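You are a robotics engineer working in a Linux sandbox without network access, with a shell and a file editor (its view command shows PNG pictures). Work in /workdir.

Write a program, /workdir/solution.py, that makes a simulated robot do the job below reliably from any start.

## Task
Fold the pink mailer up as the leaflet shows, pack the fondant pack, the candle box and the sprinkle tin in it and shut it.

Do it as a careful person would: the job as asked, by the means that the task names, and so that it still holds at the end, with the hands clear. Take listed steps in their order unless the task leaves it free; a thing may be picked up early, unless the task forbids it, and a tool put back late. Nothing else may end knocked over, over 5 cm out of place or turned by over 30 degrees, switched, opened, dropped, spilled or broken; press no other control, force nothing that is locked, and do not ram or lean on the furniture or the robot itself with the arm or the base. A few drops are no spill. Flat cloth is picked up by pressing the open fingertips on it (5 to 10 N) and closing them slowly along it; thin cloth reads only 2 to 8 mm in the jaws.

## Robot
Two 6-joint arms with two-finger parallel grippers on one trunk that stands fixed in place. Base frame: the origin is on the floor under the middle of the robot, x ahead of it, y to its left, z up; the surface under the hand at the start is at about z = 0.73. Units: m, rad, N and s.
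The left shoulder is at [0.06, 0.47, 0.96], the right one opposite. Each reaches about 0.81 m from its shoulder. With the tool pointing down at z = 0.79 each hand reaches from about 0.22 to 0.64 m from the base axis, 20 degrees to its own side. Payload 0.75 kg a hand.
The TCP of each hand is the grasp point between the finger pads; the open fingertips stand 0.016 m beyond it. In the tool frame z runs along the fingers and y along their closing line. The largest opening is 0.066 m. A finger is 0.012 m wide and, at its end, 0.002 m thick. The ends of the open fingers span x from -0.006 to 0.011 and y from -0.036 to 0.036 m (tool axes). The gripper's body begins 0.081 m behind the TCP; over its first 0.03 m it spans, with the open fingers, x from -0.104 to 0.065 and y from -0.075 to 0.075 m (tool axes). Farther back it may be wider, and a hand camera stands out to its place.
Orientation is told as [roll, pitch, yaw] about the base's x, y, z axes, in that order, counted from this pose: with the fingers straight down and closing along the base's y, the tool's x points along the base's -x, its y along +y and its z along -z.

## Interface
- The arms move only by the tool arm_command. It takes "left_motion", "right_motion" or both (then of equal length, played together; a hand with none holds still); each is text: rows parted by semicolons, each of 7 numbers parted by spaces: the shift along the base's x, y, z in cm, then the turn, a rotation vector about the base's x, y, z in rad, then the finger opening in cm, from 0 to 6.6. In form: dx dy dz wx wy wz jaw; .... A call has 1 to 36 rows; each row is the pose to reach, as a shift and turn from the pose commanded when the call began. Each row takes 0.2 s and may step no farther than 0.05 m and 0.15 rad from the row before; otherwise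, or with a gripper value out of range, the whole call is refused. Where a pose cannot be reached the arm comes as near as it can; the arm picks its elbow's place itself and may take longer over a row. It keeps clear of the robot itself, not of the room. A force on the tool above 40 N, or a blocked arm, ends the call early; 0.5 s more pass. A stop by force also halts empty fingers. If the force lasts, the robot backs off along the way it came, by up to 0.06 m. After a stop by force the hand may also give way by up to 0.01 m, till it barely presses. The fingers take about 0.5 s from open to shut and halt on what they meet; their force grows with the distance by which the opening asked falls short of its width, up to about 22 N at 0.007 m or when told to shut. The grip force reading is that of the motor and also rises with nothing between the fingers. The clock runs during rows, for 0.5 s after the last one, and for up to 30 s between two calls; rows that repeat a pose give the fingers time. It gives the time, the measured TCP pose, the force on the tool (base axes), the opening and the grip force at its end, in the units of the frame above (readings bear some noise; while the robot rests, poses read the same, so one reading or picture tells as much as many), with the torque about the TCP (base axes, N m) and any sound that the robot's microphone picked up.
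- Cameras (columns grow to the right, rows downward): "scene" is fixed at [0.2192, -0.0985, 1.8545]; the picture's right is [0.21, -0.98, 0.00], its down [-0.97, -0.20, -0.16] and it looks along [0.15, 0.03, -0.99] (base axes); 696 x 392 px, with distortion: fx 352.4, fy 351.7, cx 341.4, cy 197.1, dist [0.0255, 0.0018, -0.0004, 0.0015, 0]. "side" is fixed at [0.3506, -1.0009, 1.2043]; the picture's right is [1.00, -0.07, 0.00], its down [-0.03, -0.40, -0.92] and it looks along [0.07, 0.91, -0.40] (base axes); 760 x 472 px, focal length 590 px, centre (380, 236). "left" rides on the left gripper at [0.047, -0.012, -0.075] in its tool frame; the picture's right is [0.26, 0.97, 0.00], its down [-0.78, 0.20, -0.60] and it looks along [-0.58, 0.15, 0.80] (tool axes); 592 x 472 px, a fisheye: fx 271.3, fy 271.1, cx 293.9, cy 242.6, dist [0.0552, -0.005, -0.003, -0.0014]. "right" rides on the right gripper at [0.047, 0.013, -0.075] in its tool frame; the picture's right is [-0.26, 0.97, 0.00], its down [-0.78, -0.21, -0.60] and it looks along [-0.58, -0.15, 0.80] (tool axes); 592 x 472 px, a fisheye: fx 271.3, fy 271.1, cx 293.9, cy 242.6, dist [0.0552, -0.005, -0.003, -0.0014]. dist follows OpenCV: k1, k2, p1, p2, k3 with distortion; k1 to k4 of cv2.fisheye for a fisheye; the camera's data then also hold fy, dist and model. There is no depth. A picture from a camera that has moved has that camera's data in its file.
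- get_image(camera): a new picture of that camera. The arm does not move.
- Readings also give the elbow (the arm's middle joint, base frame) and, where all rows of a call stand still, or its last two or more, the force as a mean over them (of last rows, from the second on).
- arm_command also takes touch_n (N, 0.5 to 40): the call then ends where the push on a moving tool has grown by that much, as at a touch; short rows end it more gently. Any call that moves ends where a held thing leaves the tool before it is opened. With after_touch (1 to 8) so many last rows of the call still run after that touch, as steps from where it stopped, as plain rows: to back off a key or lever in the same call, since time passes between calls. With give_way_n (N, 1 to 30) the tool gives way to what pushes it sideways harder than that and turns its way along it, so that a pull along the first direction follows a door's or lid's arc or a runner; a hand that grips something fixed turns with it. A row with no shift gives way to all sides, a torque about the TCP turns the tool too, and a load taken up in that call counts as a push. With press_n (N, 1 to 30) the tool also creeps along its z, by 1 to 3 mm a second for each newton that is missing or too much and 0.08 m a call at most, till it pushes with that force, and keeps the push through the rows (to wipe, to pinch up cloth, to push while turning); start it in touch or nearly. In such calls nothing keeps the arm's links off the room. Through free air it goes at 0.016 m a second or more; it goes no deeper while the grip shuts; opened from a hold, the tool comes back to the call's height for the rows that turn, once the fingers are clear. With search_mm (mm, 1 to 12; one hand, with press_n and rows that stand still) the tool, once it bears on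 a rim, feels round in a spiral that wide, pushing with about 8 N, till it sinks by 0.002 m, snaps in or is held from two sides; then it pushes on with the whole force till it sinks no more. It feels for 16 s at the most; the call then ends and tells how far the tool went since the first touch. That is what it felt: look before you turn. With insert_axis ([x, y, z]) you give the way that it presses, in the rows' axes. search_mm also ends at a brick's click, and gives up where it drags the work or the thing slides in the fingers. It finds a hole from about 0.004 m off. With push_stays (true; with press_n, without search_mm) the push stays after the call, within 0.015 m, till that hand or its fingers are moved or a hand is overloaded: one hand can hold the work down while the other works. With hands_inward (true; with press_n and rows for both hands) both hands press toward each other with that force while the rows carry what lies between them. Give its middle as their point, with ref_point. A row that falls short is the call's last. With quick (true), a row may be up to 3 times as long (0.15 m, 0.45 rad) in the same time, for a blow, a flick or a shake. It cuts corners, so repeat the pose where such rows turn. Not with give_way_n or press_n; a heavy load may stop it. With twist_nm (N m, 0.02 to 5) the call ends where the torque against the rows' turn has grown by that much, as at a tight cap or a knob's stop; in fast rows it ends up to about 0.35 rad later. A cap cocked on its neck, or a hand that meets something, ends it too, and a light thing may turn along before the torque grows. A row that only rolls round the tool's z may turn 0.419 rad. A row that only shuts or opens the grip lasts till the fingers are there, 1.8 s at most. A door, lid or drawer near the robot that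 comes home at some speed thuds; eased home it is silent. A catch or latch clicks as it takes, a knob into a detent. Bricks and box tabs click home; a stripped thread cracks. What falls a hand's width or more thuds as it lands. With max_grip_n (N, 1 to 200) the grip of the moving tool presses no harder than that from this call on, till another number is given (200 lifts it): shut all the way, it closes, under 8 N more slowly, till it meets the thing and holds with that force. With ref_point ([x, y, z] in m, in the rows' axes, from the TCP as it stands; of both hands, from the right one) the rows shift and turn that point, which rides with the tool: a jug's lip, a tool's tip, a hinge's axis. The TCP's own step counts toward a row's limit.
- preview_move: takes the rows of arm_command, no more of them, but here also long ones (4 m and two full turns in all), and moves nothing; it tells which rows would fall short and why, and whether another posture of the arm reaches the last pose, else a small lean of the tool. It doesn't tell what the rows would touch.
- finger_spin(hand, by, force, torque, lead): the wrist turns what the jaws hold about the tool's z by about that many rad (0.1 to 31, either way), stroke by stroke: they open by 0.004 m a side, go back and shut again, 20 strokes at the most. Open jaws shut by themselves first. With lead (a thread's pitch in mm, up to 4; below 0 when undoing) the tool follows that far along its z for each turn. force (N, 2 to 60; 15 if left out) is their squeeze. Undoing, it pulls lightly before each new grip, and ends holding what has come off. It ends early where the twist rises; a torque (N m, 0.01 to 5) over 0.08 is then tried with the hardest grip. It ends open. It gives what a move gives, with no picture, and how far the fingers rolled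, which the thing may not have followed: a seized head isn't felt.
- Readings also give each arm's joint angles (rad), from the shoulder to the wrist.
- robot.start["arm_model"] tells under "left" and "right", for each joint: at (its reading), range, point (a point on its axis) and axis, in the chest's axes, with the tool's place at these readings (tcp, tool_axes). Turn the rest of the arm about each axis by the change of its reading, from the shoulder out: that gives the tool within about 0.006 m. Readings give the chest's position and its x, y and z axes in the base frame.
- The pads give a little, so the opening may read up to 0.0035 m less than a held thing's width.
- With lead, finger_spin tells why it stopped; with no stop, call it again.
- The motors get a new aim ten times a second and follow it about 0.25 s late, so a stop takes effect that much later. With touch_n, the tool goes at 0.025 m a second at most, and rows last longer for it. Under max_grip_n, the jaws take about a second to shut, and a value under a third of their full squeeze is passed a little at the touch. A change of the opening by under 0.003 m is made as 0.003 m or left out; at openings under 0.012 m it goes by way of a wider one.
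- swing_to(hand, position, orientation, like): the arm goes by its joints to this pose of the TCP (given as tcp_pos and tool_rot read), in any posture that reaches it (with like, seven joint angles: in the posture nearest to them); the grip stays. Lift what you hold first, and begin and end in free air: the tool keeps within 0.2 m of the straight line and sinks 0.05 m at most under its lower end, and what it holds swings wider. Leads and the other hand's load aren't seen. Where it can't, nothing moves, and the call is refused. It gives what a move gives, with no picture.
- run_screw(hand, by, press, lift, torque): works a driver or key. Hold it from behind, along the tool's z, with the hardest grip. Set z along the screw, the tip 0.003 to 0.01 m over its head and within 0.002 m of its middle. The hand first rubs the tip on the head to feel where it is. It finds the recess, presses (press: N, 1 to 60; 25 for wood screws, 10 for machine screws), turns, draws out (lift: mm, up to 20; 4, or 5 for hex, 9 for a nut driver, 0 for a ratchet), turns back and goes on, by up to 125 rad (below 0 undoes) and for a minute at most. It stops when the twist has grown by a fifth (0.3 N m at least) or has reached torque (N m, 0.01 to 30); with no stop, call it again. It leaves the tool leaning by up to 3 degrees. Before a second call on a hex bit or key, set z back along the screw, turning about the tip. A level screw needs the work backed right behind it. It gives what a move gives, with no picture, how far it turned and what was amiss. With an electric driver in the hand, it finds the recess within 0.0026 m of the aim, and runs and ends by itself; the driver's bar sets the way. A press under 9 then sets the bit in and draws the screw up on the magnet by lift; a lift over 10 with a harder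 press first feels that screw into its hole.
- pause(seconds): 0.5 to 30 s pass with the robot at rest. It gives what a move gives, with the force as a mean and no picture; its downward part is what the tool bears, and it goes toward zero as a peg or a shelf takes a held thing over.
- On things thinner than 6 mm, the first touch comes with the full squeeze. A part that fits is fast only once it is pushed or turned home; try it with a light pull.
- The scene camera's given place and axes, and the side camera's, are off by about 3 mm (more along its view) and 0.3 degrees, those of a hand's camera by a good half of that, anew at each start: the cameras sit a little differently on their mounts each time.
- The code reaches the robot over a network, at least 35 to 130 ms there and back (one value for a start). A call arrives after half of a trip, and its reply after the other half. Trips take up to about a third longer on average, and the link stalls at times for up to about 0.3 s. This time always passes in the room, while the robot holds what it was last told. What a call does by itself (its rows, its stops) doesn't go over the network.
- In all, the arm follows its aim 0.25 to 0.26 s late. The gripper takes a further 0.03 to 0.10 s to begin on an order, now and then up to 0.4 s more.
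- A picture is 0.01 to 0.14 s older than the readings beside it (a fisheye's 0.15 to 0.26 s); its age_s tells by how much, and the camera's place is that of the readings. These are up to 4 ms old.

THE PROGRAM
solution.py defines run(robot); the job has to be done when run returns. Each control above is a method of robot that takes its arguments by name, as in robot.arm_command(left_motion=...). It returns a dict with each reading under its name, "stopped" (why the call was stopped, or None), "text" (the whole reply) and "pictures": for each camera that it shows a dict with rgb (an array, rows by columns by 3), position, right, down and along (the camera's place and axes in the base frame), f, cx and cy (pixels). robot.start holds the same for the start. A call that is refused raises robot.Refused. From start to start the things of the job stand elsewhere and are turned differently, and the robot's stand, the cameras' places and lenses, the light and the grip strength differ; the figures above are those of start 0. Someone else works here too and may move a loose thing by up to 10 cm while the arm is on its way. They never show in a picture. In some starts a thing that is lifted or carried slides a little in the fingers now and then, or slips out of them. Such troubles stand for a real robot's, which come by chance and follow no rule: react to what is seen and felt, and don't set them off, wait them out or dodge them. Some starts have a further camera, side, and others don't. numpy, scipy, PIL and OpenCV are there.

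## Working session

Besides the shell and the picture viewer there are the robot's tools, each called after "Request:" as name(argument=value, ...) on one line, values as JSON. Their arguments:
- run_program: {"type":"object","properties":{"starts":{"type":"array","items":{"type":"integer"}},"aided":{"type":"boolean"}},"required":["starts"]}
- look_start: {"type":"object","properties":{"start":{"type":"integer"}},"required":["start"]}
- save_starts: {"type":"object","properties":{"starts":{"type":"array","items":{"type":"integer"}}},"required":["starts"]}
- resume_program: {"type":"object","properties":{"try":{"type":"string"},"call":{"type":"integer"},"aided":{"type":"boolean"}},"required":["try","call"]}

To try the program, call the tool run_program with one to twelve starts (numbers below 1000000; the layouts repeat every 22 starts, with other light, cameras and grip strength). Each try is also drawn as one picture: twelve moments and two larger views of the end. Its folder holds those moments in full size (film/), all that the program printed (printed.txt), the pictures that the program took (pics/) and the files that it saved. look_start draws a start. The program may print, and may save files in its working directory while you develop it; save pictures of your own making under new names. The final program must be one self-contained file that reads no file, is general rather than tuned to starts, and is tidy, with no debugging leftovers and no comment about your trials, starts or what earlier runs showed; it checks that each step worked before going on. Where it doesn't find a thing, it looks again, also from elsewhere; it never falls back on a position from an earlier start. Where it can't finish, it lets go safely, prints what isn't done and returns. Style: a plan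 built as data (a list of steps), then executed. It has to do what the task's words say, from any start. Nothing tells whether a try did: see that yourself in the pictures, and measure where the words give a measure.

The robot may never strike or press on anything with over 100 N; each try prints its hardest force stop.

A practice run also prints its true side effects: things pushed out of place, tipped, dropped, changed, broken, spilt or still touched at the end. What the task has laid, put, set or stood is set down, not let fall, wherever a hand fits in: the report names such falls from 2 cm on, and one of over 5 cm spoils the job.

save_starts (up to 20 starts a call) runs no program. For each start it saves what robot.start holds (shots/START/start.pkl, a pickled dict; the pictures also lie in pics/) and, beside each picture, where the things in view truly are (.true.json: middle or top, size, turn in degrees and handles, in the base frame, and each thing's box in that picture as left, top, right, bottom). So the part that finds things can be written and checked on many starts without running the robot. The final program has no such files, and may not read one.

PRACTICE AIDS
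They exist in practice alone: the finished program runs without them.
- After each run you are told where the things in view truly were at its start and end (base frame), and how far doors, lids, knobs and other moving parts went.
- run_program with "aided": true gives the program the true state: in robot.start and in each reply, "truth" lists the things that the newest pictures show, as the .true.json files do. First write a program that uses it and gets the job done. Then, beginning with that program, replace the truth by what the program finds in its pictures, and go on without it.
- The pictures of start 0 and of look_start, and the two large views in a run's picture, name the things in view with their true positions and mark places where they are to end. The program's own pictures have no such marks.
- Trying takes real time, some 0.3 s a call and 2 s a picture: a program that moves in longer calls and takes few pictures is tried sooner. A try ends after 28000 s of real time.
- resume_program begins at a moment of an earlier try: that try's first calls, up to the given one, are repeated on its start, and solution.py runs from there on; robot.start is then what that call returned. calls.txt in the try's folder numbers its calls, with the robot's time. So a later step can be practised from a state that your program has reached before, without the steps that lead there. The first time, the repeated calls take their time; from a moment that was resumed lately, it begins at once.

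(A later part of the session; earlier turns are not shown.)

```bash
cd /workdir; cat src/p1.py src/p3.py
```

```text
"""Folds the pink mailer up, packs the three goods in it and shuts it.

Places on the mailer are given in its own frame: u towards the lid, v to its left, w up from the table.
"""
import math
from collections import namedtuple

import cv2
import numpy as np
from scipy.ndimage import map_coordinates
from scipy.spatial.transform import Rotation

DEG = math.pi / 180
TABLE = 0.730
HALF = 0.0014                                   # half the card's thickness
OPEN = 0.066
TIP = np.array([0.004, 0, 0.016])               # midway between the fingertips, in the tool frame
DOWN = np.diag([-1.0, 1, -1])
U, V, W = np.eye(3)
ZERO = np.zeros(3)
HANDS = ('left', 'right')


class Failed(Exception):
    """A step could not be brought about."""


# ---------------------------------------------------------------- geometry

def vec(*values):
    return np.array(values, float)


def unit(v):
    return np.asarray(v, float) / np.linalg.norm(v)


def cos_sin(degrees):
    return math.cos(degrees * DEG), math.sin(degrees * DEG)


def turn(axis, angle):
    """The rotation about a unit axis."""
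    k = np.array([[0, -axis[2], axis[1]], [axis[2], 0, -axis[0]], [-axis[1], axis[0], 0]])
    return np.eye(3) + math.sin(angle) * k + (1 - math.cos(angle)) * k @ k


def from_rotvec(v):
    return Rotation.from_rotvec(v).as_matrix()


def to_rotvec(rot):
    return Rotation.from_matrix(rot).as_rotvec()


def nearest_rotation(columns):
    a, _, b = np.linalg.svd(np.array(columns, float).T)
    return a @ b


def lean(towards, degrees):
    """The direction that leans from the vertical towards a level one."""
    c, s = cos_sin(degrees)
    return c * W + s * unit(towards)


def tool_axes(wrist, eye):
    """The tool's orientation with the wrist, and the camera, to these sides of the fingertips."""
    z = -unit(wrist)
    x = unit(eye - z * (eye @ z))
    return np.c_[x, np.cross(z, x), z]


# ---------------------------------------------------------------- the blank

def blank_panels():
    """Name: (parent, a point of the crease, its axis, outline), as the blank lies flat."""
    def box(u0, u1, v0, v1):
        return [(u0, v0), (u1, v0), (u1, v1), (u0, v1)]

    def corner(v, first):
        return [(0.292 + 0.022 * c, v + 0.022 * s) for c, s in (cos_sin(first + 30 * k) for k in range(4))]

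    ear = np.array([(.0625, .09), (.0625, .141), (.066, .145), (.114, .145), (.128, .12), (.1305, .09)])
    wing = np.array([(.135, .082), (.139, .102), (.148, .117), (.162, .131), (.183, .146), (.218, .146), (.24, .082)])
    inner = np.array([(-.0565, .173), (.0565, .173), (.054, .2445), (-.054, .2445)])
    tuck = [(.2467, -.078)] + corner(-.056, -90) + corner(.056, 0) + [(.2467, .078)]
    panels = {'base': (None, ZERO, V, box(-.059, .059, -.093, .093)),
              'front': ('base', -.059 * U, V, box(-.132, -.059, -.09, .09)),
              'back': ('base', .059 * U, -V, box(.059, .132, -.09, .09)),
              'lid': ('back', .132 * U, -V, box(.132, .2467, -.082, .082)),
              'tuck': ('lid', .2467 * U, -V, tuck)}
    for side, s in (('left', 1), ('right', -1)):
        panels.update({
            side + ' front ear': ('front', s * .09 * V, s * U, ear * (-1, s)),
            side + ' back ear': ('back', s * .09 * V, s * U, ear * (1, s)),
            side + ' wing': ('lid', s * .082 * V, s * U, wing * (1, s)),
            side + ' outer': ('base', s * .093 * V, s * U, box(-.0598, .0598, s * .093, s * .1663)),
            side + ' top': (side + ' outer', s * .1663 * V, s * U, box(-.0565, .0565, s * .1663, s * .173)),
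            side + ' inner': (side + ' top', s * .173 * V, s * U, inner * (1, s))})
    return panels


class Blank:
    """The blank as jointed slabs. Its state is x, y, z, yaw, pitch, roll and the angle of each crease."""

    def __init__(self):
        self.panels = blank_panels()
        self.names = list(self.panels)
        self.index = {name: 5 + k for k, name in enumerate(self.names) if k}
        self.size = 5 + len(self.names)
        self.moved_by = np.zeros((len(self.names), self.size))
        self.planes = np.tile([0, 0, 1, HALF], (len(self.names), 12, 1))
        self.planes[:, 1, 2] = -1
        self.plane_is_cut = np.zeros((len(self.names), 12), bool)
        samples = []
        for k, (name, (parent, _, _, outline)) in enumerate(self.panels.items()):
            self.moved_by[k, :6] = 1
            if parent:
                self.moved_by[k] = self.moved_by[self.names.index(parent)]
                self.moved_by[k, 5 + k] = 1
            creases = [(p, axis) for n, (owner, p, axis, _) in self.panels.items() if owner and name in (n, owner)]
            corners = np.c_[np.array(outline), np.zeros(len(outline))]
            for e, (a, b) in enumerate(zip(corners, np.roll(corners, -1, 0))):
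                out = np.cross(unit(b - a), W)
                out *= np.sign(out @ (a - corners.mean(0)))
                cut = all(np.linalg.norm(np.cross((a + b) / 2 - p, axis)) > 1e-4 for p, axis in creases)
                self.planes[k, 2 + e] = *out, out @ a
                self.plane_is_cut[k, 2 + e] = cut
                count = max(1, int(np.linalg.norm(b - a) / 0.004))
                for point in a + (b - a) * (np.arange(count)[:, None] + 0.5) / count:
                    if not (point[0] < -.13 and abs(point[1]) < .012):      # the thumb notch
                        samples.append((k, point, out))
        self.owner, self.points, self.outward = (np.array(column) for column in zip(*samples))

    def place(self, x):
        """Each panel's rotation and shift, and the twist (axis, shift at the origin) of each state variable."""
        rot, origin = np.eye(3), x[:3]
        twists = [np.r_[ZERO, axis] for axis in np.eye(3)]
        for axis, angle in zip((W, V, U), x[3:6]):
            twists.append(np.r_[rot @ axis, np.cross(origin, rot @ axis)])
            rot = rot @ turn(axis, angle)
        rots, shifts = [rot], [origin]
        for name in self.names[1:]:
            parent, point, axis, _ = self.panels[name]
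            rot, shift = rots[self.names.index(parent)], shifts[self.names.index(parent)]
            fold = turn(axis, x[self.index[name]])
            twists.append(np.r_[rot @ axis, np.cross(rot @ point + shift, rot @ axis)])
            rots.append(rot @ fold)
            shifts.append(shift + rot @ (point - fold @ point))
        return np.array(rots), np.array(shifts), np.array(twists)

    def cast(self, rots, shifts, origin, rays):
        """How far each ray goes till it meets the card, and whether it meets a pink face there."""
        depth, pink = np.full(len(rays), np.inf), np.zeros(len(rays), bool)
        for planes, is_cut, rot, shift in zip(self.planes, self.plane_is_cut, rots, shifts):
            slope = rays @ (rot @ planes[:, :3].T) + 1e-12
            reach = (planes[:, 3] - planes[:, :3] @ ((origin - shift) @ rot)) / slope
            entries = np.where(slope < 0, reach, -np.inf)
            entry = entries.max(1)
            hit = (entry > 0) & (entry < np.where(slope > 0, reach, np.inf).min(1)) & (entry < depth)
            depth[hit], pink[hit] = entry[hit], ~is_cut[entries[hit].argmax(1)]
        return depth, pink


BLANK = Blank()


# ---------------------------------------------------------------- the arms

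class Chain:
    """The kinematics of one arm."""
    JOINTS = [0, 1, 3, 4, 5, 6]

    def __init__(self, model, chest):
        self.home, self.points, self.axes, self.limits = (
            np.array(model[key], float)[self.JOINTS] for key in ('at', 'point', 'axis', 'range'))
        self.points += chest
        self.axes /= np.linalg.norm(self.axes, axis=1)[:, None]
        self.tcp, self.rot = np.array(model['tcp']) + chest, nearest_rotation(model['tool_axes'])

    def joints(self, q):
        """The TCP, the tool's axes, and each joint's point and axis."""
        rot, shift, points, axes = np.eye(3), ZERO, [], []
        for point, axis, angle in zip(self.points, self.axes, q - self.home):
            points.append(rot @ point + shift)
            axes.append(rot @ axis)
            step = turn(axis, angle)
            rot, shift = rot @ step, shift + rot @ (point - step @ point)
        return rot @ self.tcp + shift, rot @ self.rot, np.array(points), np.array(axes)

    def forward(self, q):
        return self.joints(q)[:2]

    def jacobian(self, q):
        tcp, rot, points, axes = self.joints(q)
        return tcp, rot, np.vstack([np.cross(axes, tcp - points).T, axes.T])

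    def inverse(self, tcp, rot, q, damping=1e-5, steps=40):
        q = np.array(q, float)
        for _ in range(steps):
            now, rot_now, jac = self.jacobian(q)
            error = np.r_[tcp - now, to_rotvec(rot @ rot_now.T)]
            if np.abs(error).max() < 1e-5:
                break
            step = jac.T @ np.linalg.solve(jac @ jac.T + damping * np.eye(6), error)
            q += step * min(1, 0.4 / np.abs(step).max())
        return q

    def posture(self, tcp, rot):
        """Joint angles for a pose, elbow up and wrist bent forward; None if it is out of reach."""
        wrist = tcp - 0.2 * rot[:, 2] - self.points[1]
        ahead = self.points[4] - self.points[1]
        waist = self.home[0] + math.atan2(wrist[1], wrist[0]) - math.atan2(ahead[1], ahead[0])
        for roll in (0, 2, -2):
            q = self.inverse(tcp, rot, [waist, 0.4, 1.3, 0, 1.3, waist + roll], 1e-4, 80)
            if q[4] < 0:
                q[3:] = q[3] + math.pi, -q[4], q[5] + math.pi
            q = self.inverse(tcp, rot, (q + math.pi) % (2 * math.pi) - math.pi)
            within = np.all(q > self.limits[:, 0]) and np.all(q < self.limits[:, 1])
            if within and np.linalg.norm(self.forward(q)[0] - tcp) < 1e-3:
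                return q
        return None


# ---------------------------------------------------------------- moving

Pose = namedtuple('Pose', 'tip rot jaw push')


def pose(point, wrist, eye, jaw=0.0, push=ZERO, finger=None):
    """A hand's pose. With finger, the fingertip on that side is at the point, otherwise the middle of both."""
    rot = tool_axes(wrist, eye)
    if finger is not None:
        point = point - rot[:, 1] * np.sign(rot[:, 1] @ finger) * jaw / 2
    return Pose(point, rot, jaw, push)


def between(a, b, count):
    """So many poses from just after a up to b."""
    rotation = to_rotvec(b.rot @ a.rot.T)
    return [Pose(a.tip + f * (b.tip - a.tip), from_rotvec(f * rotation) @ a.rot, a.jaw + f * (b.jaw - a.jaw),
                 a.push + f * (b.push - a.push)) for f in np.arange(1, count + 1) / count]


def apart(a, b):
    return np.linalg.norm(b.tip - a.tip), np.linalg.norm(to_rotvec(b.rot @ a.rot.T))


class Arm:
    """One arm. It is led in true places; its orders make up for the joints' offsets, sag, friction and softness."""
    STIFFNESS = vec(75, 185, 210, 80, 120, 20)

    def __init__(self, name, start, tracker):
        self.name, self.tracker = name, tracker
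        self.chain = Chain(start['arm_model'][name], np.array(start['chest position']))
        self.read(start)
        self.jaw, self.slack = self.gap, np.zeros((2, 6))
        self.rest_on_readings()

    def read(self, reply):
        self.tcp = np.array(reply[self.name + '_tcp_pos'])
        self.rot = Rotation.from_euler('xyz', reply[self.name + '_tool_rot']).as_matrix() @ DOWN
        self.q = self.chain.inverse(self.tcp, self.rot, np.array(reply[self.name + '_joint angles'])[Chain.JOINTS], 1e-3, 2)
        self.gap, self.force = reply[self.name + '_finger_gap'], np.array(reply[self.name + '_ft_force'])

    def rest_on_readings(self):
        self.order = Pose(self.tcp, self.rot, self.jaw, ZERO)
        self.aim, self.push = self.q.copy(), ZERO
        self.heading = np.zeros(6)

    @property
    def offsets(self):
        return self.tracker.x[self.tracker.offsets[self.name]]

    def pose_at(self, q):
        tcp, rot = self.chain.forward(q + self.offsets)
        return Pose(tcp + rot @ TIP, rot, self.jaw, self.push)

    def next_order(self, goal):
        q = self.chain.inverse(goal.tip - goal.rot @ TIP, goal.rot, self.aim + self.offsets) - self.offsets
        self.heading = np.clip(self.heading + (q - self.aim) / 0.0015, -1, 1)
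        self.aim, self.jaw, self.push = q, goal.jaw, goal.push
        points = self.chain.joints(q)[2]
        reach = np.linalg.norm((points[4] - points[1])[:2])
        friction = (vec(.0055, .003 + .022 * reach, .0065, .002, .002, .002) + self.slack[1]) * self.heading
        sag = vec(0, -.04 * reach, -.008, 0, 0, 0) + self.slack[0]
        load = self.chain.jacobian(q)[2].T @ np.r_[goal.push, np.cross(goal.rot @ TIP, goal.push)] / self.STIFFNESS
        return Pose(*self.chain.forward(q + friction + sag + load), goal.jaw, ZERO)

    def learn(self, gain):
        """Puts what the free arm is off its aim down to sag and friction, half each."""
        miss = gain / 2 * np.clip(self.aim - self.q, -0.012, 0.012) * (abs(self.heading) > 0.9)
        self.slack = np.clip(self.slack + (miss, miss * self.heading), -0.012, 0.012)


class Rig:
    """The robot, with the tracker that keeps its hands and the blank in one frame."""

    def __init__(self, robot):
        self.robot, self.tracker = robot, Tracker()
        self.arms = {hand: Arm(hand, robot.start, self.tracker) for hand in HANDS}

    def call(self, control, **arguments):
        reply = getattr(self.robot, control)(**arguments)
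        if 'left_tcp_pos' in reply:
            for arm in self.arms.values():
                arm.read(reply)
        return reply

    def view(self, camera):
        return View(camera, self.call('get_image', camera=camera)['pictures'][camera], self.arms.get(camera))

    def where(self, hand):
        return self.arms[hand].pose_at(self.arms[hand].q)

    def goal(self, hand):
        return self.arms[hand].pose_at(self.arms[hand].aim)

    def move(self, hand, goals, pace=0.04, stay=0, free=False, **options):
        """Goes through the poses, by pace metres a row. A move through free air also trims the arm's bias."""
        arm, last, orders = self.arms[hand], self.goal(hand), []
        order = arm.order
        for goal in goals:
            shift, angle = apart(last, goal)
            rows = max(shift / pace, angle / 0.13, np.linalg.norm(goal.push - last.push) / 3, 0.5)
            for step in between(last, goal, math.ceil(rows)):
                previous, order = order, arm.next_order(step)
                shift, angle = apart(previous, order)
                orders += between(previous, order, math.ceil(max(shift / 0.049, angle / 0.148, 0.5)))
            last = goal
        orders += [order] * stay
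        text = ''
        while orders:
            rows = []
            while orders and len(rows) < 36 and apart(arm.order, orders[0])[1] < 2.6:
                order = orders.pop(0)
                rows.append(np.r_[100 * (order.tip - arm.order.tip), to_rotvec(order.rot @ arm.order.rot.T),
                                  np.clip(100 * order.jaw, 0, 6.6)])
            motion = ';'.join(' '.join('%.4f' % value for value in row) for row in rows)
            reply = self.call('arm_command', **{hand + '_motion': motion}, **options)
            arm.order, text = order, text + reply['text']
            if reply['stopped'] or 'out of reach' in reply['text']:
                arm.rest_on_readings()
                raise Failed('the %s arm stopped short (%s)' % (hand, reply['stopped'] or 'out of reach'))
        if free:
            arm.learn(0.5)
        self.tracker.arm_moved(hand)
        return text

    def trim(self, hand, tolerance=0.0015):
        """Takes out what the tip, standing free, is still off its goal."""
        arm, goal = self.arms[hand], self.goal(hand)
        for _ in range(4):
            if apart(self.where(hand), goal)[0] > tolerance:
                arm.learn(0.5)
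                arm.aim = arm.q.copy()
                self.move(hand, [goal], stay=1)

    def travel(self, hand, goal):
        """Goes through free air to a pose: the tip in a straight line, the wrist's joints the short way."""
        arm, start = self.arms[hand], self.goal(hand)
        q = arm.chain.posture(goal.tip - goal.rot @ TIP, goal.rot)
        if q is None:
            raise Failed('the %s arm cannot reach %s' % (hand, goal.tip.round(2)))
        change = q - arm.offsets - arm.aim
        count = math.ceil(max(abs(change).max() / 0.25, 1))
        path = [step._replace(rot=arm.pose_at(arm.aim + change * (k + 1) / count).rot, push=ZERO)
                for k, step in enumerate(between(start, goal, count))]
        self.move(hand, path, stay=2, free=True)

    def anchor(self, hand):
        """Makes the arm's commanded pose a known one."""
        arm = self.arms[hand]
        tcp, rot = arm.tcp + 0.01 * W, arm.rot
        self.call('swing_to', hand=hand, position=list(tcp), orientation=list(Rotation.from_matrix(rot @ DOWN).as_euler('xyz')),
                  like=list(np.insert(arm.q, 2, 0)))
        arm.rest_on_readings()
        arm.order = Pose(tcp, rot, arm.jaw, ZERO)
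```

```bash
cd /workdir; cat src/p2.py
```

```text
# ---------------------------------------------------------------- seeing

class View:
    """One picture, with what is needed to match the blank to it."""

    def __init__(self, camera, picture, arm=None):
        self.camera, self.picture, self.rgb = camera, picture, picture['rgb']
        self.rot = nearest_rotation([picture[key] for key in ('right', 'down', 'along')])
        self.position = np.array(picture['position'], float)
        self.chain = arm and arm.chain
        if arm:                                 # a hand's camera is kept in the tool frame
            self.q = arm.q.copy()
            self.rot, self.position = arm.rot.T @ self.rot, arm.rot.T @ (self.position - arm.tcp)
        colour = cv2.GaussianBlur(self.rgb.astype(np.float32), (0, 0), 0.7) + 4
        self.light = colour.mean(2)
        self.pinkness = (colour[..., 0] + colour[..., 2] - 2 * colour[..., 1]) / (3 * self.light)
        pink = (self.pinkness > 0.09) & (self.light > 60)
        level = np.percentile(self.light[pink], 75) if pink.sum() > 200 else 150
        dark = cv2.morphologyEx((self.light < 0.42 * level).astype(np.uint8), cv2.MORPH_OPEN, np.ones((7, 7), np.uint8))
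        self.hidden = cv2.dilate(dark, np.ones((5, 5), np.uint8))

    def pixels(self, local):
        """Where points given in the camera's frame show."""
        p = self.picture
        x, y, z = np.moveaxis(local, -1, 0)
        if p.get('model') == 'fisheye':
            r = np.hypot(x, y) + 1e-12
            angle = np.arctan2(r, z)
            scale = angle * np.polyval([*p['dist'][::-1], 1], np.minimum(angle, 1.3) ** 2) / r
            a, b = scale * x, scale * y
        else:
            a, b = x / z, y / z
            if 'dist' in p:
                k1, k2, p1, p2, k3 = p['dist']
                r2 = a * a + b * b
                scale = np.polyval([k3, k2, k1, 1], r2)
                a, b = (a * scale + 2 * p1 * a * b + p2 * (r2 + 2 * a * a),
                        b * scale + p1 * (r2 + 2 * b * b) + 2 * p2 * a * b)
        return np.stack([p['f'] * a + p['cx'], p.get('fy', p['f']) * b + p['cy']], -1)

    def rays(self, pixels):
        """The unit rays through pixels, in the camera's frame."""
        p = self.picture
        guess = (pixels - (p['cx'], p['cy'])) / p['f']
        for _ in range(6):
            r = np.linalg.norm(guess, axis=-1, keepdims=True) + 1e-12
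            angle = r if p.get('model') == 'fisheye' else np.arctan(r)
            rays = np.concatenate([guess / r * np.sin(angle), np.cos(angle)], -1)
            guess = guess + 0.9 * (pixels - self.pixels(rays)) / p['f']
        return rays

    def sample(self, image, pixels, outside):
        return map_coordinates(image, [pixels[..., 1], pixels[..., 0]], order=1, cval=outside, output=np.float32)


class Tracker:
    """A Kalman filter over the blank's state, the arms' joint offsets and the cameras' mounting errors."""

    def __init__(self):
        n = BLANK.size
        self.offsets = {'left': slice(n, n + 6), 'right': slice(n + 6, n + 12)}
        self.mounts = {name: slice(n + 12 + 6 * k, n + 18 + 6 * k) for k, name in enumerate((*HANDS, 'scene'))}
        self.x = np.zeros(n + 30)
        self.x[2] = TABLE + HALF
        self.cov = np.diag(np.r_[.02, .02, 2e-4, .1, 2e-3, 2e-3, [3e-3] * (n - 6), ([.015] * 3 + [.04] * 3) * 2,
                                 ([.0015] * 3 + [.003] * 3) * 2, [.003, .003, .006], [.005] * 3] ** 2)

    def angle(self, panel):
        return self.x[BLANK.index[panel]] / DEG

    def doubt(self, panel):
        return math.sqrt(self.cov[BLANK.index[panel], BLANK.index[panel]]) / DEG

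    def reset(self, i, value, spread):
        self.x[i], self.cov[i], self.cov[:, i] = value, 0, 0
        self.cov[i, i] = spread ** 2

    def expect(self, panel, degrees, spread):
        self.reset(BLANK.index[panel], degrees * DEG, spread * DEG)

    def loosen(self, shift=0.0, yaw=0.0, panels=(), degrees=0.0):
        """Allows for the blank's having slid, turned or bent by about that much."""
        self.cov[[0, 1, 3], [0, 1, 3]] += vec(shift, shift, yaw * DEG) ** 2
        for panel in panels:
            self.cov[BLANK.index[panel], BLANK.index[panel]] += (degrees * DEG) ** 2

    def arm_moved(self, hand):
        self.cov[self.offsets[hand], self.offsets[hand]] += np.eye(6) * 0.003 ** 2

    def calibrate(self, view):
        """Finds how a hand's camera is mounted, from the outline of the open fingers."""
        def shown(places, error):
            return view.pixels((places - view.position - error[:3]) @ from_rotvec(error[3:]) @ view.rot)

        edges = [((-.0009, .0325, .0152), (.01, 0, 0)), ((-.0009, .0325, .0152), (-.0031, 0, -.018)),
                 ((.0091, .0336, .0152), (.0039, .0059, -.017))]
        corner, way = (np.repeat(np.r_[a, np.multiply(a, (1, -1, 1))], 4, 0) for a in zip(*edges))
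        points = corner + way * np.tile([.2, .4, .6, .8], 6)[:, None]
        middle = np.sign(points) * (0, .034, 0) + (.005, 0, .008)
        mount = self.mounts[view.camera]
        error, prior = np.zeros(6), np.linalg.inv(self.cov[mount, mount])
        for span in (14, 14, 8, 4, 3):
            pixels = shown(points, error)
            normal = (shown(points + 0.01 * way, error) - pixels)[:, ::-1] * (1, -1)
            normal *= (np.sign(np.sum(normal * (pixels - shown(middle, error)), 1)) / np.linalg.norm(normal, axis=1))[:, None]
            jac = np.stack([np.sum(normal * (shown(points, error + d) - pixels), 1) for d in 1e-5 * np.eye(6)], 1) / 1e-5
            steps = np.arange(-span, span, 0.25)
            light = view.sample(view.light, pixels[:, None] + steps[:, None] * normal[:, None], 0)
            rise = light[:, 6:] - light[:, :-6]
            off = steps[3:-3][rise.argmax(1)]
            weight = (rise.max(1) > 15) / (1 + (3 * off / span) ** 2)
            info = prior + jac.T * weight @ jac
            error += np.linalg.solve(info, jac.T @ (weight * off) - prior @ error)
        self.x[mount], self.cov[mount, mount] = error, np.linalg.inv(info)

    def touch(self, arm, point, height):
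        """Takes in that a point of the tool is at this height."""
        tcp, rot, jac = arm.chain.jacobian(arm.q + arm.offsets)
        row = np.zeros(len(self.x))
        row[self.offsets[arm.name]] = jac[2] + np.cross(rot @ point, W) @ jac[3:]
        gain = self.cov @ row / (row @ self.cov @ row + 0.0004 ** 2)
        self.x += gain * (height - (tcp + rot @ point)[2])
        self.cov -= np.outer(gain, row @ self.cov)

    def camera(self, view, x=None):
        """The camera's true axes and place, and the twist that each state variable gives it."""
        x = self.x if x is None else x
        twists, origin, frame = np.zeros((len(x), 6)), ZERO, np.eye(3)
        if view.chain:
            origin, frame, points, axes = view.chain.joints(view.q + x[self.offsets[view.camera]])
            twists[self.offsets[view.camera]] = np.c_[axes, np.cross(points, axes)]
        error = x[self.mounts[view.camera]]
        position = origin + frame @ (view.position + error[:3])
        twists[self.mounts[view.camera]] = np.block([[0 * frame, frame.T], [frame.T, np.cross(position, frame.T)]])
        return frame @ from_rotvec(error[3:]) @ view.rot, position, twists

    def outline(self, view, x):
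        """The pixels where pink should end, the outward direction there, and how the state moves them along it."""
        rots, shifts, twists = BLANK.place(x)
        cam, origin, cam_twists = self.camera(view, x)
        rot = rots[BLANK.owner]
        points = np.einsum('nij,nj->ni', rot, BLANK.points) + shifts[BLANK.owner]
        outward, face = np.einsum('nij,nj->ni', rot, BLANK.outward), rot[:, :, 2]
        points += face * HALF * np.sign(np.sum(face * (origin - points), 1))[:, None]
        local = (points - origin) @ cam
        pixels = view.pixels(local)
        slope = np.stack([view.pixels(local + 1e-5 * axis) - pixels for axis in cam], -1) / 1e-5
        along = np.einsum('nij,nj->ni', slope, np.cross(face, outward))
        normal = along[:, ::-1] * (1, -1) / np.linalg.norm(along, axis=1, keepdims=True)
        normal *= np.sign(np.einsum('ni,nij,nj->n', normal, slope, outward))[:, None]
        size = view.rgb.shape[1::-1]
        ids = np.flatnonzero((local[:, 2] > 0.02) & np.all((pixels > 4) & (pixels < np.array(size) - 5), 1))
        probes = np.concatenate([pixels[ids] + k * normal[ids] for k in (-2.5, -0.4, 1, 2.5)])
        depth, pink = (a.reshape(4, -1) for a in BLANK.cast(rots, shifts, origin, view.rays(probes) @ cam.T))
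        in_sight = depth[1] > np.linalg.norm(local[ids], axis=1) - 0.008
        ids = ids[in_sight & pink[0] & pink[1] & ~pink[2] & ~pink[3]]
        gradient = np.einsum('ni,nij->nj', normal[ids], slope[ids])
        lever = np.c_[np.cross(points[ids], gradient), gradient]
        jac = -lever @ cam_twists.T
        jac[:, :BLANK.size] = lever @ twists.T * BLANK.moved_by[BLANK.owner[ids]]
        return pixels[ids], normal[ids], jac, BLANK.owner[ids]

    def match(self, view, x, share):
        """Seeks the edge of the pink near each outline pixel: how far off it is, and how far it was sought."""
        pixels, normal, jac, owner = self.outline(view, x)
        span = np.clip(2.5 * share * np.sqrt(np.sum(jac @ self.cov * jac, 1)), 3, 40)
        steps = np.arange(-2 * int(span.max(initial=3)) - 4, 2 * int(span.max(initial=3)) + 5) / 2
        line = pixels[:, None] + steps[:, None] * normal[:, None]
        pink, hidden = view.sample(view.pinkness, line, 0), view.sample(view.hidden, line, 1) > 0
        drop, steep = pink[:, :-8] - pink[:, 8:], pink[:, 3:-5] - pink[:, 5:-3]
        steps = steps[4:-4]
        good = (drop > 0.05) & (pink[:, :-8] > 0.07) & ~hidden[:, :-8] & ~hidden[:, 8:] & (abs(steps) <= span[:, None])
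        score = good * (drop + 2 * steep) * (1 - 0.3 * (steps / span[:, None]) ** 2)
        shown = ~hidden[:, hidden.shape[1] // 2]
        return np.where(score.max(1) > 0, steps[score.argmax(1)], np.nan), span, jac, owner, shown

    def update(self, *views):
        """Fits the state to pictures. Gives the count of outline points that should show, and of those that fit."""
        prior, x = np.linalg.inv(self.cov), self.x.copy()
        for share in (1, 0.7, 0.5, 0.3, 0.2, 0.1, 0.05, 0):
            off, span, jac, owner, shown = (np.concatenate(a) for a in zip(*(self.match(v, x, share) for v in views)))
            found = ~np.isnan(off)
            step = np.zeros(len(x))
            for _ in range(4):
                scale = span[found] / 3
                weight = 1 / (1 + ((off[found] - jac[found] @ step) / scale) ** 2) ** 2 / (4 * scale)
                info = prior + jac[found].T * weight @ jac[found]
                step = np.linalg.solve(info, jac[found].T @ (weight * off[found]) + prior @ (self.x - x))
            x += step
        self.x, self.cov = x, np.linalg.inv(info)
        return (np.bincount(owner[chosen], minlength=len(BLANK.names)) for chosen in (shown, shown & (abs(off) < 1.6)))

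    def search(self, view):
        """Finds the blank anywhere on the table, folded as it is known to be. Gives how well it fits (0 to 1)."""
        cam, origin, _ = self.camera(view)
        cell = 0.005
        grid = np.stack(np.meshgrid(np.arange(-.15, .95, cell), np.arange(-.85, .55, cell), [TABLE], indexing='ij'), -1)[:, :, 0]
        pixels = view.pixels((grid - origin) @ cam)
        vote = np.where(view.sample(view.pinkness, pixels, 0) > 0.06, 1, -1) * (view.sample(view.hidden, pixels, 1) == 0)
        best = (-np.inf, None)
        for yaw in np.arange(-90, 91, 3) * DEG:
            x = self.x.copy()
            x[3] = yaw
            rots, shifts, _ = BLANK.place(x)
            shape = np.zeros((141, 141), np.uint8)
            for (_, _, _, outline), rot, shift in zip(BLANK.panels.values(), rots, shifts):
                rays = np.array(outline) @ rot[:, :2].T + shift - origin
                flat = (origin + rays * (TABLE - origin[2]) / rays[:, 2:] - x[:3])[:, 1::-1]
                cv2.fillConvexPoly(shape, np.round(flat / cell + 70).astype(np.int32), 1)
            rim = cv2.dilate(shape, np.ones((9, 9), np.uint8))
            scores = cv2.matchTemplate(vote.astype(np.float32), 2 * shape.astype(np.float32) - rim, cv2.TM_CCORR) / rim.sum()
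            row, column = np.unravel_index(scores.argmax(), scores.shape)
            best = max(best, (scores.max(), (*grid[row + 70, column + 70, :2], yaw)))
        for i, value, spread in zip((0, 1, 3), best[1], (0.01, 0.01, 4 * DEG)):
            self.reset(i, value, spread)
        return best[0]
```

```bash
cd /workdir; cat src/p4.py src/dev.py e.py
```

```text
# ---------------------------------------------------------------- the job

SIDES = {'left': 1, 'right': -1}
PARKED = {'left': pose(vec(0.27, 0.22, 0.93), W, -U, OPEN), 'right': pose(vec(0.27, -0.5, 0.93), W, -U, OPEN)}


def other(hand):
    return HANDS[1 - HANDS.index(hand)]


def moved(p, by):
    return p._replace(tip=p.tip + by)


def ramp(x, *knots):
    """Linear interpolation through (x, value) knots."""
    return np.interp(x, *zip(*knots))


class Job:
    """The steps of the job. Their poses are in the mailer's frame."""

    def __init__(self, robot):
        self.rig = Rig(robot)
        self.tracker = self.rig.tracker

    @property
    def place(self):
        return self.tracker.x[[0, 1, 3]]

    def placed(self, p, place=None):
        x, y, yaw = self.place if place is None else place
        rot = turn(W, yaw)
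        return Pose(vec(x, y, TABLE) + rot @ p.tip, rot @ p.rot, p.jaw, rot @ p.push)

    def local(self, p):
        x = self.tracker.x
        rot = turn(W, -x[3])
        return Pose(rot @ (p.tip - vec(x[0], x[1], TABLE)), rot @ p.rot, p.jaw, rot @ p.push)

    def spot(self, panel, u, v, w=0.0, folds=None):
        """Where a point of the flat blank is with the creases as they are, or as given."""
        x = self.tracker.x.copy()
        x[:6] = 0, 0, HALF, 0, 0, 0
        for name, degrees in (folds or {}).items():
            x[BLANK.index[name]] = degrees * DEG
        rots, shifts, _ = BLANK.place(x)
        k = BLANK.names.index(panel)
        return rots[k] @ vec(u, v, w) + shifts[k]

    def go(self, hand, *poses, **options):
        return self.rig.move(hand, [self.placed(p) for p in poses], **options)

    def travel(self, hand, *poses):
        for p in poses:
            self.rig.travel(hand, self.placed(p))

    def shift(self, hand, by, **options):
        """Lets off any push and moves by so much."""
        p = self.local(self.rig.goal(hand))._replace(push=ZERO)
        self.go(hand, p, p._replace(tip=p.tip + by), **options)

    def park(self, hand):
        self.rig.travel(hand, PARKED[hand])

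    def wait(self, seconds):
        self.rig.call('pause', seconds=seconds)

    def look(self, *cameras):
        return self.tracker.update(*(self.rig.view(camera) for camera in cameras))

    # ------------------------------------------------------------ basic moves

    def hold(self, hand, u, v, wrist, eye, jaw=0.05, force=18):
        """Pins the blank to the table under the fingertips."""
        def at(w, push=ZERO):
            return pose(vec(u, v, w), wrist, eye, jaw, push)

        touch = 2 * HALF + 0.005 * math.sqrt(1 - wrist[2] ** 2)
        self.travel(hand, at(0.1))
        self.look(hand)
        self.go(hand, at(0.02), free=True, stay=1)
        self.go(hand, at(touch), at(touch, -force * W), pace=0.008, stay=1)
        self.tracker.loosen(0.002, 0.7)

    def hold_left_wall(self, u, v):
        towards = turn(W, 15 * DEG - self.place[2] / 2) @ V
        self.hold('left', u, v, lean(towards, 41), towards)

    def let_go(self, hand):
        self.shift(hand, 0.1 * W)

    def raise_edge(self, hand, panel, u, v, aside, at, push, to):
        """Raises a panel by pushing one fingertip against its edge, towards the crease, and rising with it.

        The finger comes down by aside from the edge. at(point, degrees) is its pose, push(degrees) its force.
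        """
        def step(degrees, share=1.0, lift=0.0):
            edge = self.spot(panel, u, v, -HALF, {panel: degrees})
            inward = unit(np.cross(np.cross(hinge - edge, axis), -axis))
            p = at(edge, degrees)
            force = share * push(degrees) * inward + lift * np.cross(inward, axis)
            return self.tag(p._replace(tip=p.tip + depth * p.rot[:, 2], push=force), **{panel: degrees})

        _, hinge, axis, _ = BLANK.panels[panel]
        now = max(self.tracker.angle(panel), 0)
        depth = np.clip(self.spot(panel, u, v, -HALF)[2], 0, 0.007)
        met = step(now, 0)
        start, beside = moved(met, aside), moved(met, -0.003 * unit(step(now).push * (1, 1, 0)))
        self.travel(hand, moved(start, 0.07 * W))
        self.look(hand)
        self.go(hand, moved(start, (0.012 + depth) * W), free=True, stay=2)
        self.look(hand)
        if depth < 0.007:
            self.go(hand, start, start._replace(push=-7 * W), pace=0.004, stay=2)
            self.tracker.touch(self.rig.arms[hand], TIP + (at(ZERO, now).tip @ -met.rot), TABLE)
        self.go(hand, moved(start, 0.006 * W), moved(beside, 0.006 * W), pace=0.004, stay=1, free=True)
        self.rig.trim(hand)
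        self.go(hand, beside._replace(push=-3 * W * (depth < 0.007)), pace=0.002, stay=2)
        self.go(hand, step(now, 0.5, -1), pace=0.002, stay=1)
        self.go(hand, step(now), stay=2)
        self.go(hand, *(step(now + 5 * k, 1, k) for k in (1, 2, 3)), pace=0.0015)
        self.go(hand, *(step(d, 1, 3) for d in np.linspace(now + 20, to, 6)), pace=0.003)
        self.tracker.expect(panel, to - 5, 20)
        self.tracker.loosen(0.004, 1.5)
        self.look(hand)
        self.wait(6)
        return step

    def drag(self, place, grip, force=6):
        """Drags the blank under the right hand's fingertips to a place (x, y, yaw)."""
        self.hold('right', *grip, OPEN, 4)
        held, start = self.local(self.rig.goal('right')), self.place
        path = [self.placed(held, start + f * (place - start)) for f in np.linspace(0, 1, 9)]
        ways = np.gradient([p.tip for p in path], axis=0)
        self.rig.move('right', [p._replace(push=p.push + 3 * unit(way)) for p, way in zip(path, ways)], pace=0.008, stay=1,
                      press_n=force, insert_axis=[0, 0, -1])
        log('     end', (self.rig.where('right').tip - self.rig.goal('right').tip) * 1000, to_rotvec(self.rig.where('right').rot @ self.rig.goal('right').rot.T) / DEG, self.rig.arms['right'].force)
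        self.tracker.x[[0, 1, 3]] = place
        self.let_go('right')
        self.rig.anchor('right')
        self.tracker.search(self.rig.view('scene'))
        self.look('scene', 'right')

    # ------------------------------------------------------------ front and back wall

    def lift_back_wall(self):
        """Lifts the wall by the top edge of its ear, from the gap between the ear and the wing."""
        def at(point, degrees):
            tilt, jaw = ramp(degrees, (25, 10), (65, -8)), ramp(degrees, (25, OPEN), (65, 0.045))
            return pose(point, lean(outward, tilt), np.cross(outward, W), jaw, finger=outward)

        outward = turn(W, -8 * DEG) @ U
        self.hold_left_wall(-0.048, 0.125)
        for _ in range(4):
            step = self.raise_edge('right', 'back', 0.1295, 0.103, vec(0.006, 0.013, 0), at, lambda d: ramp(d, (15, 15), (45, 10), (75, 6)), 62)
            self.go('right', step(50, 0.8, 2), step(40, 0.6, 1), step(33, 0.3), pace=0.004)
            self.shift('right', vec(0.002, 0.004, 0.03), pace=0.01)
            self.tracker.expect('back', 0.55 * self.tracker.angle('back'), 12)
            self.tracker.loosen(0.003, 1.5, ('lid', 'left wing', 'left back ear'), 4)
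            self.shift('right', vec(-0.01, -0.06, 0.06), stay=2)
            self.look('right', 'left', 'scene')
            if self.tracker.angle('back') > 25:
                break
        self.let_go('left')

    def crease_back_wall(self, to):
        """Folds the wall, by its lid, far enough over that it springs back to upright."""
        def at(degrees, clear=0.0):
            folds = {'back': degrees, 'lid': 0, 'tuck': 0}
            if degrees <= 105:
                point = self.spot('tuck', 0.314, 0.02, 0, folds) + vec(0.011 + clear, 0, -0.02)
            else:
                point = self.spot('tuck', ramp(degrees, (110, 0.294), (145, 0.24)), 0.02, -0.006 - clear, folds)
            return self.tag(pose(point, lean(-U - V, ramp(degrees, (35, 27), (80, 0))), -U), back=degrees)

        self.hold_left_wall(-0.01, 0.205)
        now = self.tracker.angle('back') + 0.7 * self.tracker.angle('lid')
        first = at(now, 0.02)
        self.travel('right', first._replace(tip=vec(0.05, -0.2, first.tip[2] + 0.06)), moved(first, 0.05 * W))
        self.go('right', first, *(at(d) for d in np.linspace(now, to + 10, 12)), pace=0.02)
        self.wait(8)
        self.go('right', *(at(d, 0.015) for d in np.linspace(to, 75, 6)), pace=0.03)
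        self.tracker.expect('back', 0.58 * to, 6)
        self.tracker.loosen(0.003, 1.5, ('lid', 'tuck'), 5)
        self.shift('right', 0.05 * W)
        self.shift('right', vec(-0.1, -0.2, 0))
        self.let_go('left')

    def lift_front_wall(self):
        def at(point, degrees):
            return pose(point, lean(-U, ramp(degrees, (20, 7), (80, 12))), V, ramp(degrees, (25, OPEN), (70, 0.02)), finger=-U)

        self.hold_left_wall(0.02, 0.14)
        for _ in range(4):
            step = self.raise_edge('right', 'front', -0.132, 0.075, -0.007 * U, at, lambda d: ramp(d, (15, 13), (45, 9), (75, 6)), 80)
            self.go('right', step(65, 0.8, 2), step(55, 0.6, 1), step(44, 0.3), pace=0.004)
            self.shift('right', vec(-0.002, 0, 0.03), pace=0.01)
            self.tracker.expect('front', 0.55 * self.tracker.angle('front'), 12)
            self.tracker.loosen(0.003, 1.5)
            self.shift('right', vec(0.01, -0.06, 0.03), stay=2)
            self.look('right', 'left', 'scene')
            if self.tracker.angle('front') > 35:
                break
        self.let_go('left')

    def crease_front_wall(self, to):
        def at(degrees, clear=0.0):
            if degrees <= 100:
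                point = self.spot('front', -0.132, 0.035, 0, {'front': degrees}) + vec(-0.008 - clear, 0, -0.013)
            else:
                point = self.spot('front', -0.119, 0.035, -0.004 - clear, {'front': degrees})
            return self.tag(pose(point, lean(-U, ramp(degrees, (60, 3), (130, 22))), -V), front=degrees)

        self.hold_left_wall(-0.01, 0.205)
        now = self.tracker.angle('front')
        first = at(now, 0.008)
        self.travel('right', first._replace(tip=first.tip * (1, 1, 0) + 0.12 * W))
        self.look('right')
        self.go('right', first, *(at(d) for d in np.linspace(now, to + 6, 9)), pace=0.012)
        self.wait(8)
        self.go('right', *(at(d, 0.008) for d in np.linspace(to, 70, 5)), pace=0.012)
        self.tracker.expect('front', 0.58 * to, 6)
        self.tracker.loosen(0.003, 1.5)
        self.shift('right', 0.07 * W)
        self.let_go('left')

    def tag(self, p, **folds):
        return p


# ---------------------------------------------------------------- dev harness
import pickle, os, traceback
np.set_printoptions(precision=1, suppress=True, linewidth=200)
LOG = open('log.txt', 'w')
def log(*a): print(*a, file=LOG, flush=True)
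TRUE = {'front': 'front wall', 'back': 'back wall', 'lid': 'lid', 'tuck': 'tuck flap'}
for _s in HANDS: TRUE.update({_s + ' front ear': _s + ' front ear', _s + ' back ear': _s + ' back ear', _s + ' wing': _s + ' lid wing', _s + ' outer': _s + ' outer wall', _s + ' top': _s + ' wall top', _s + ' inner': _s + ' inner wall'})
def short(n): return ''.join(w[0] for w in n.split()) if ' ' in n else n
class DevRig(Rig):
    n = 0; verbose = True
    def call(s, control, **a):
        r = Rig.call(s, control, **a); s.n += 1; s.time = r.get('time_s') or getattr(s, 'time', 0)
        if control == 'get_image':
            for t in r.get('truth', []): s.T[t['name'].replace('pink mailer ', '')] = t; s.fresh.add(t['name'].replace('pink mailer ', ''))
        for l in r.get('text', '').split('\n'):
            if 'ound' in l and 'none' not in l.lower(): log('   SOUND', l)
        return r
    def trim(s, hand, *a):
        e = lambda: (s.where(hand).tip - s.goal(hand).tip) * 1000
        e0 = e(); n = s.n; Rig.trim(s, hand, *a)
        if s.verbose: log('      trim', e0, s.n - n, e())
    def view(s, camera):
        v = Rig.view(s, camera); arm = s.arms.get(camera); s.nv = getattr(s, 'nv', 0) + 1
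        s.saved.append(dict(n=s.n, camera=camera, picture=v.picture, arm=arm and dict(q=arm.q, tcp=arm.tcp, rot=arm.rot, gap=arm.gap), x=s.tracker.x.copy(), cov=s.tracker.cov.copy(), T=dict(s.T)))
        return v
class Dev(Job):
    first_to = 65; watch = ()
    def __init__(s, robot, state=None):
        st = dict(robot.start)
        if state:
            S = pickle.load(open('/workdir/runs/' + state, 'rb')); robot.start['arm_model'] = S['model']; robot.start.setdefault('chest position', S['chest'])
            for k, v in S['read'].items(): robot.start.setdefault(k, v)
        Job.__init__(s, robot); r = s.rig; r.__class__ = DevRig; r.T = {}; r.fresh = set(); r.saved = []; s.start = robot.start
        if state:
            s.tracker.x[:], s.tracker.cov = S['x'], S['cov']; r.n = S['n']; r.T = S['T']; s.__dict__.update(S['job'])
            for h in HANDS: r.arms[h].__dict__.update(S['arms'][h]); r.arms[h].order = Pose(*r.arms[h].order)
    def mark(s, name):
        r = s.rig
        pickle.dump(dict(model=s.start['arm_model'], chest=s.start['chest position'], read={k: v for k, v in s.start.items() if k.startswith(('left_', 'right_'))}, x=s.tracker.x, cov=s.tracker.cov, n=r.n, T=r.T,
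                         job={k: v for k, v in s.__dict__.items() if k not in ('rig', 'tracker', 'start')},
                         arms={h: {k: tuple(v) if k == 'order' else v for k, v in a.__dict__.items() if k not in ('tracker', 'chain')} for h, a in r.arms.items()}), open('s%d.pkl' % r.n, 'wb'))
        log('== MARK', name, 'call', r.n, 't=%.0f' % getattr(r, 'time', 0))
    def truth(s, pics=('side',), adopt=False, tag=''):
        r = s.rig; r.fresh = set()
        for c in pics: r.call('get_image', camera=c)
        m = r.T.get('pink mailer')
        if not m: return
        ang = {n: r.T[t]['now'] for n, t in TRUE.items() if t in r.fresh}
        log('   TRUE' + tag, '(%.3f %.3f %d)' % (*m['centre'][:2], m['yaw'] + 90), 'tilt %d' % m['tilt'] if m['tilt'] else '', ' '.join('%s=%.0f' % (short(n), d) for n, d in ang.items() if abs(d) > 1.5))
        if adopt:
            for n, d in ang.items(): s.tracker.expect(n, d, 1.0)
    def look(s, *cameras):
        s.rig.fresh = set(); shown, ok = Job.look(s, *cameras); r = s.rig; m = r.T.get('pink mailer'); x = s.tracker.x; e = ''
        if m:
            d = np.r_[(x[:2] - m['centre'][:2]) * 1000, x[3] / DEG - m['yaw'] - 90]
            e = (str(d) if abs(d).max() > 9 else '') + ' ' + ' '.join('%s %.0f/%.0f' % (short(n), s.tracker.angle(n), r.T[t]['now']) for n, t in TRUE.items() if t in r.fresh and (abs(s.tracker.angle(n) - r.T[t]['now']) > 2.5 or n in s.watch))
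        if e.strip() or ok.sum() < .75 * shown.sum() or ok.sum() < 40: log('   look', '+'.join(cameras), '%d/%d' % (ok.sum(), shown.sum()), e)
        return shown, ok
    def go(s, hand, *poses, **o):
        t = Job.go(s, hand, *poses, **o)
        if s.rig.verbose and (np.any(poses[-1].push) or o.get('pace', 1) < .015): s.show(hand)
        return t
    def show(s, hand):
        w, g = s.local(s.rig.where(hand)), s.local(s.rig.goal(hand)); a = s.rig.arms[hand]
        log('   ', hand[0], (w.tip * 1000).round(0), 'err', (w.tip - g.tip) * 1000, 'F', (turn(W, -s.tracker.x[3]) @ a.force).round(0), 'gap %.0f' % (a.gap * 1000))
    def begin(s):
        for h in ('right', 'left'): s.rig.anchor(h)
        for h in HANDS: s.park(h)
        hv = [s.rig.view(h) for h in HANDS]
        for v in hv: s.tracker.calibrate(v)
        v = s.rig.view('scene'); q = s.tracker.search(v); s.tracker.update(v); s.tracker.update(*hv)
def run(robot):
    j = Dev(robot, STATE)
    try: script(j)
    except Failed as e: log('FAILED', e, traceback.format_exc().split('\n')[-6:-2:2])
    except Exception: log(traceback.format_exc()[-900:])
    finally: pickle.dump(j.rig.saved, open('views.pkl', 'wb'))
STATE = None
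def script(j):
    j.begin(); j.rig.verbose = False
    def test(name, grip, d):
        p0 = j.place; j.drag(p0 + vec(*d) * (1, 1, DEG), grip); log(name, d, '->', (j.place - p0) * (1000, 1000, 1 / DEG))
    test('base lean v', (0, 0, lean(-V, 25), -V), (.05, .04, 20))
    test('base lean u', (0, 0, lean(-U, 25), -U), (0, .03, 20))
    test('outer lean', (0, -.13, lean(-V, 25), -V), (0, 0, 15))
    test('inner lean', (0, -.21, lean(-V, 25), -V), (0, 0, -15))
    test('inner vert', (0, -.21, W, -V), (0, 0, 15))
    test('inner 12', (0, -.21, lean(-V, 12), -V), (0, 0, -15))
```

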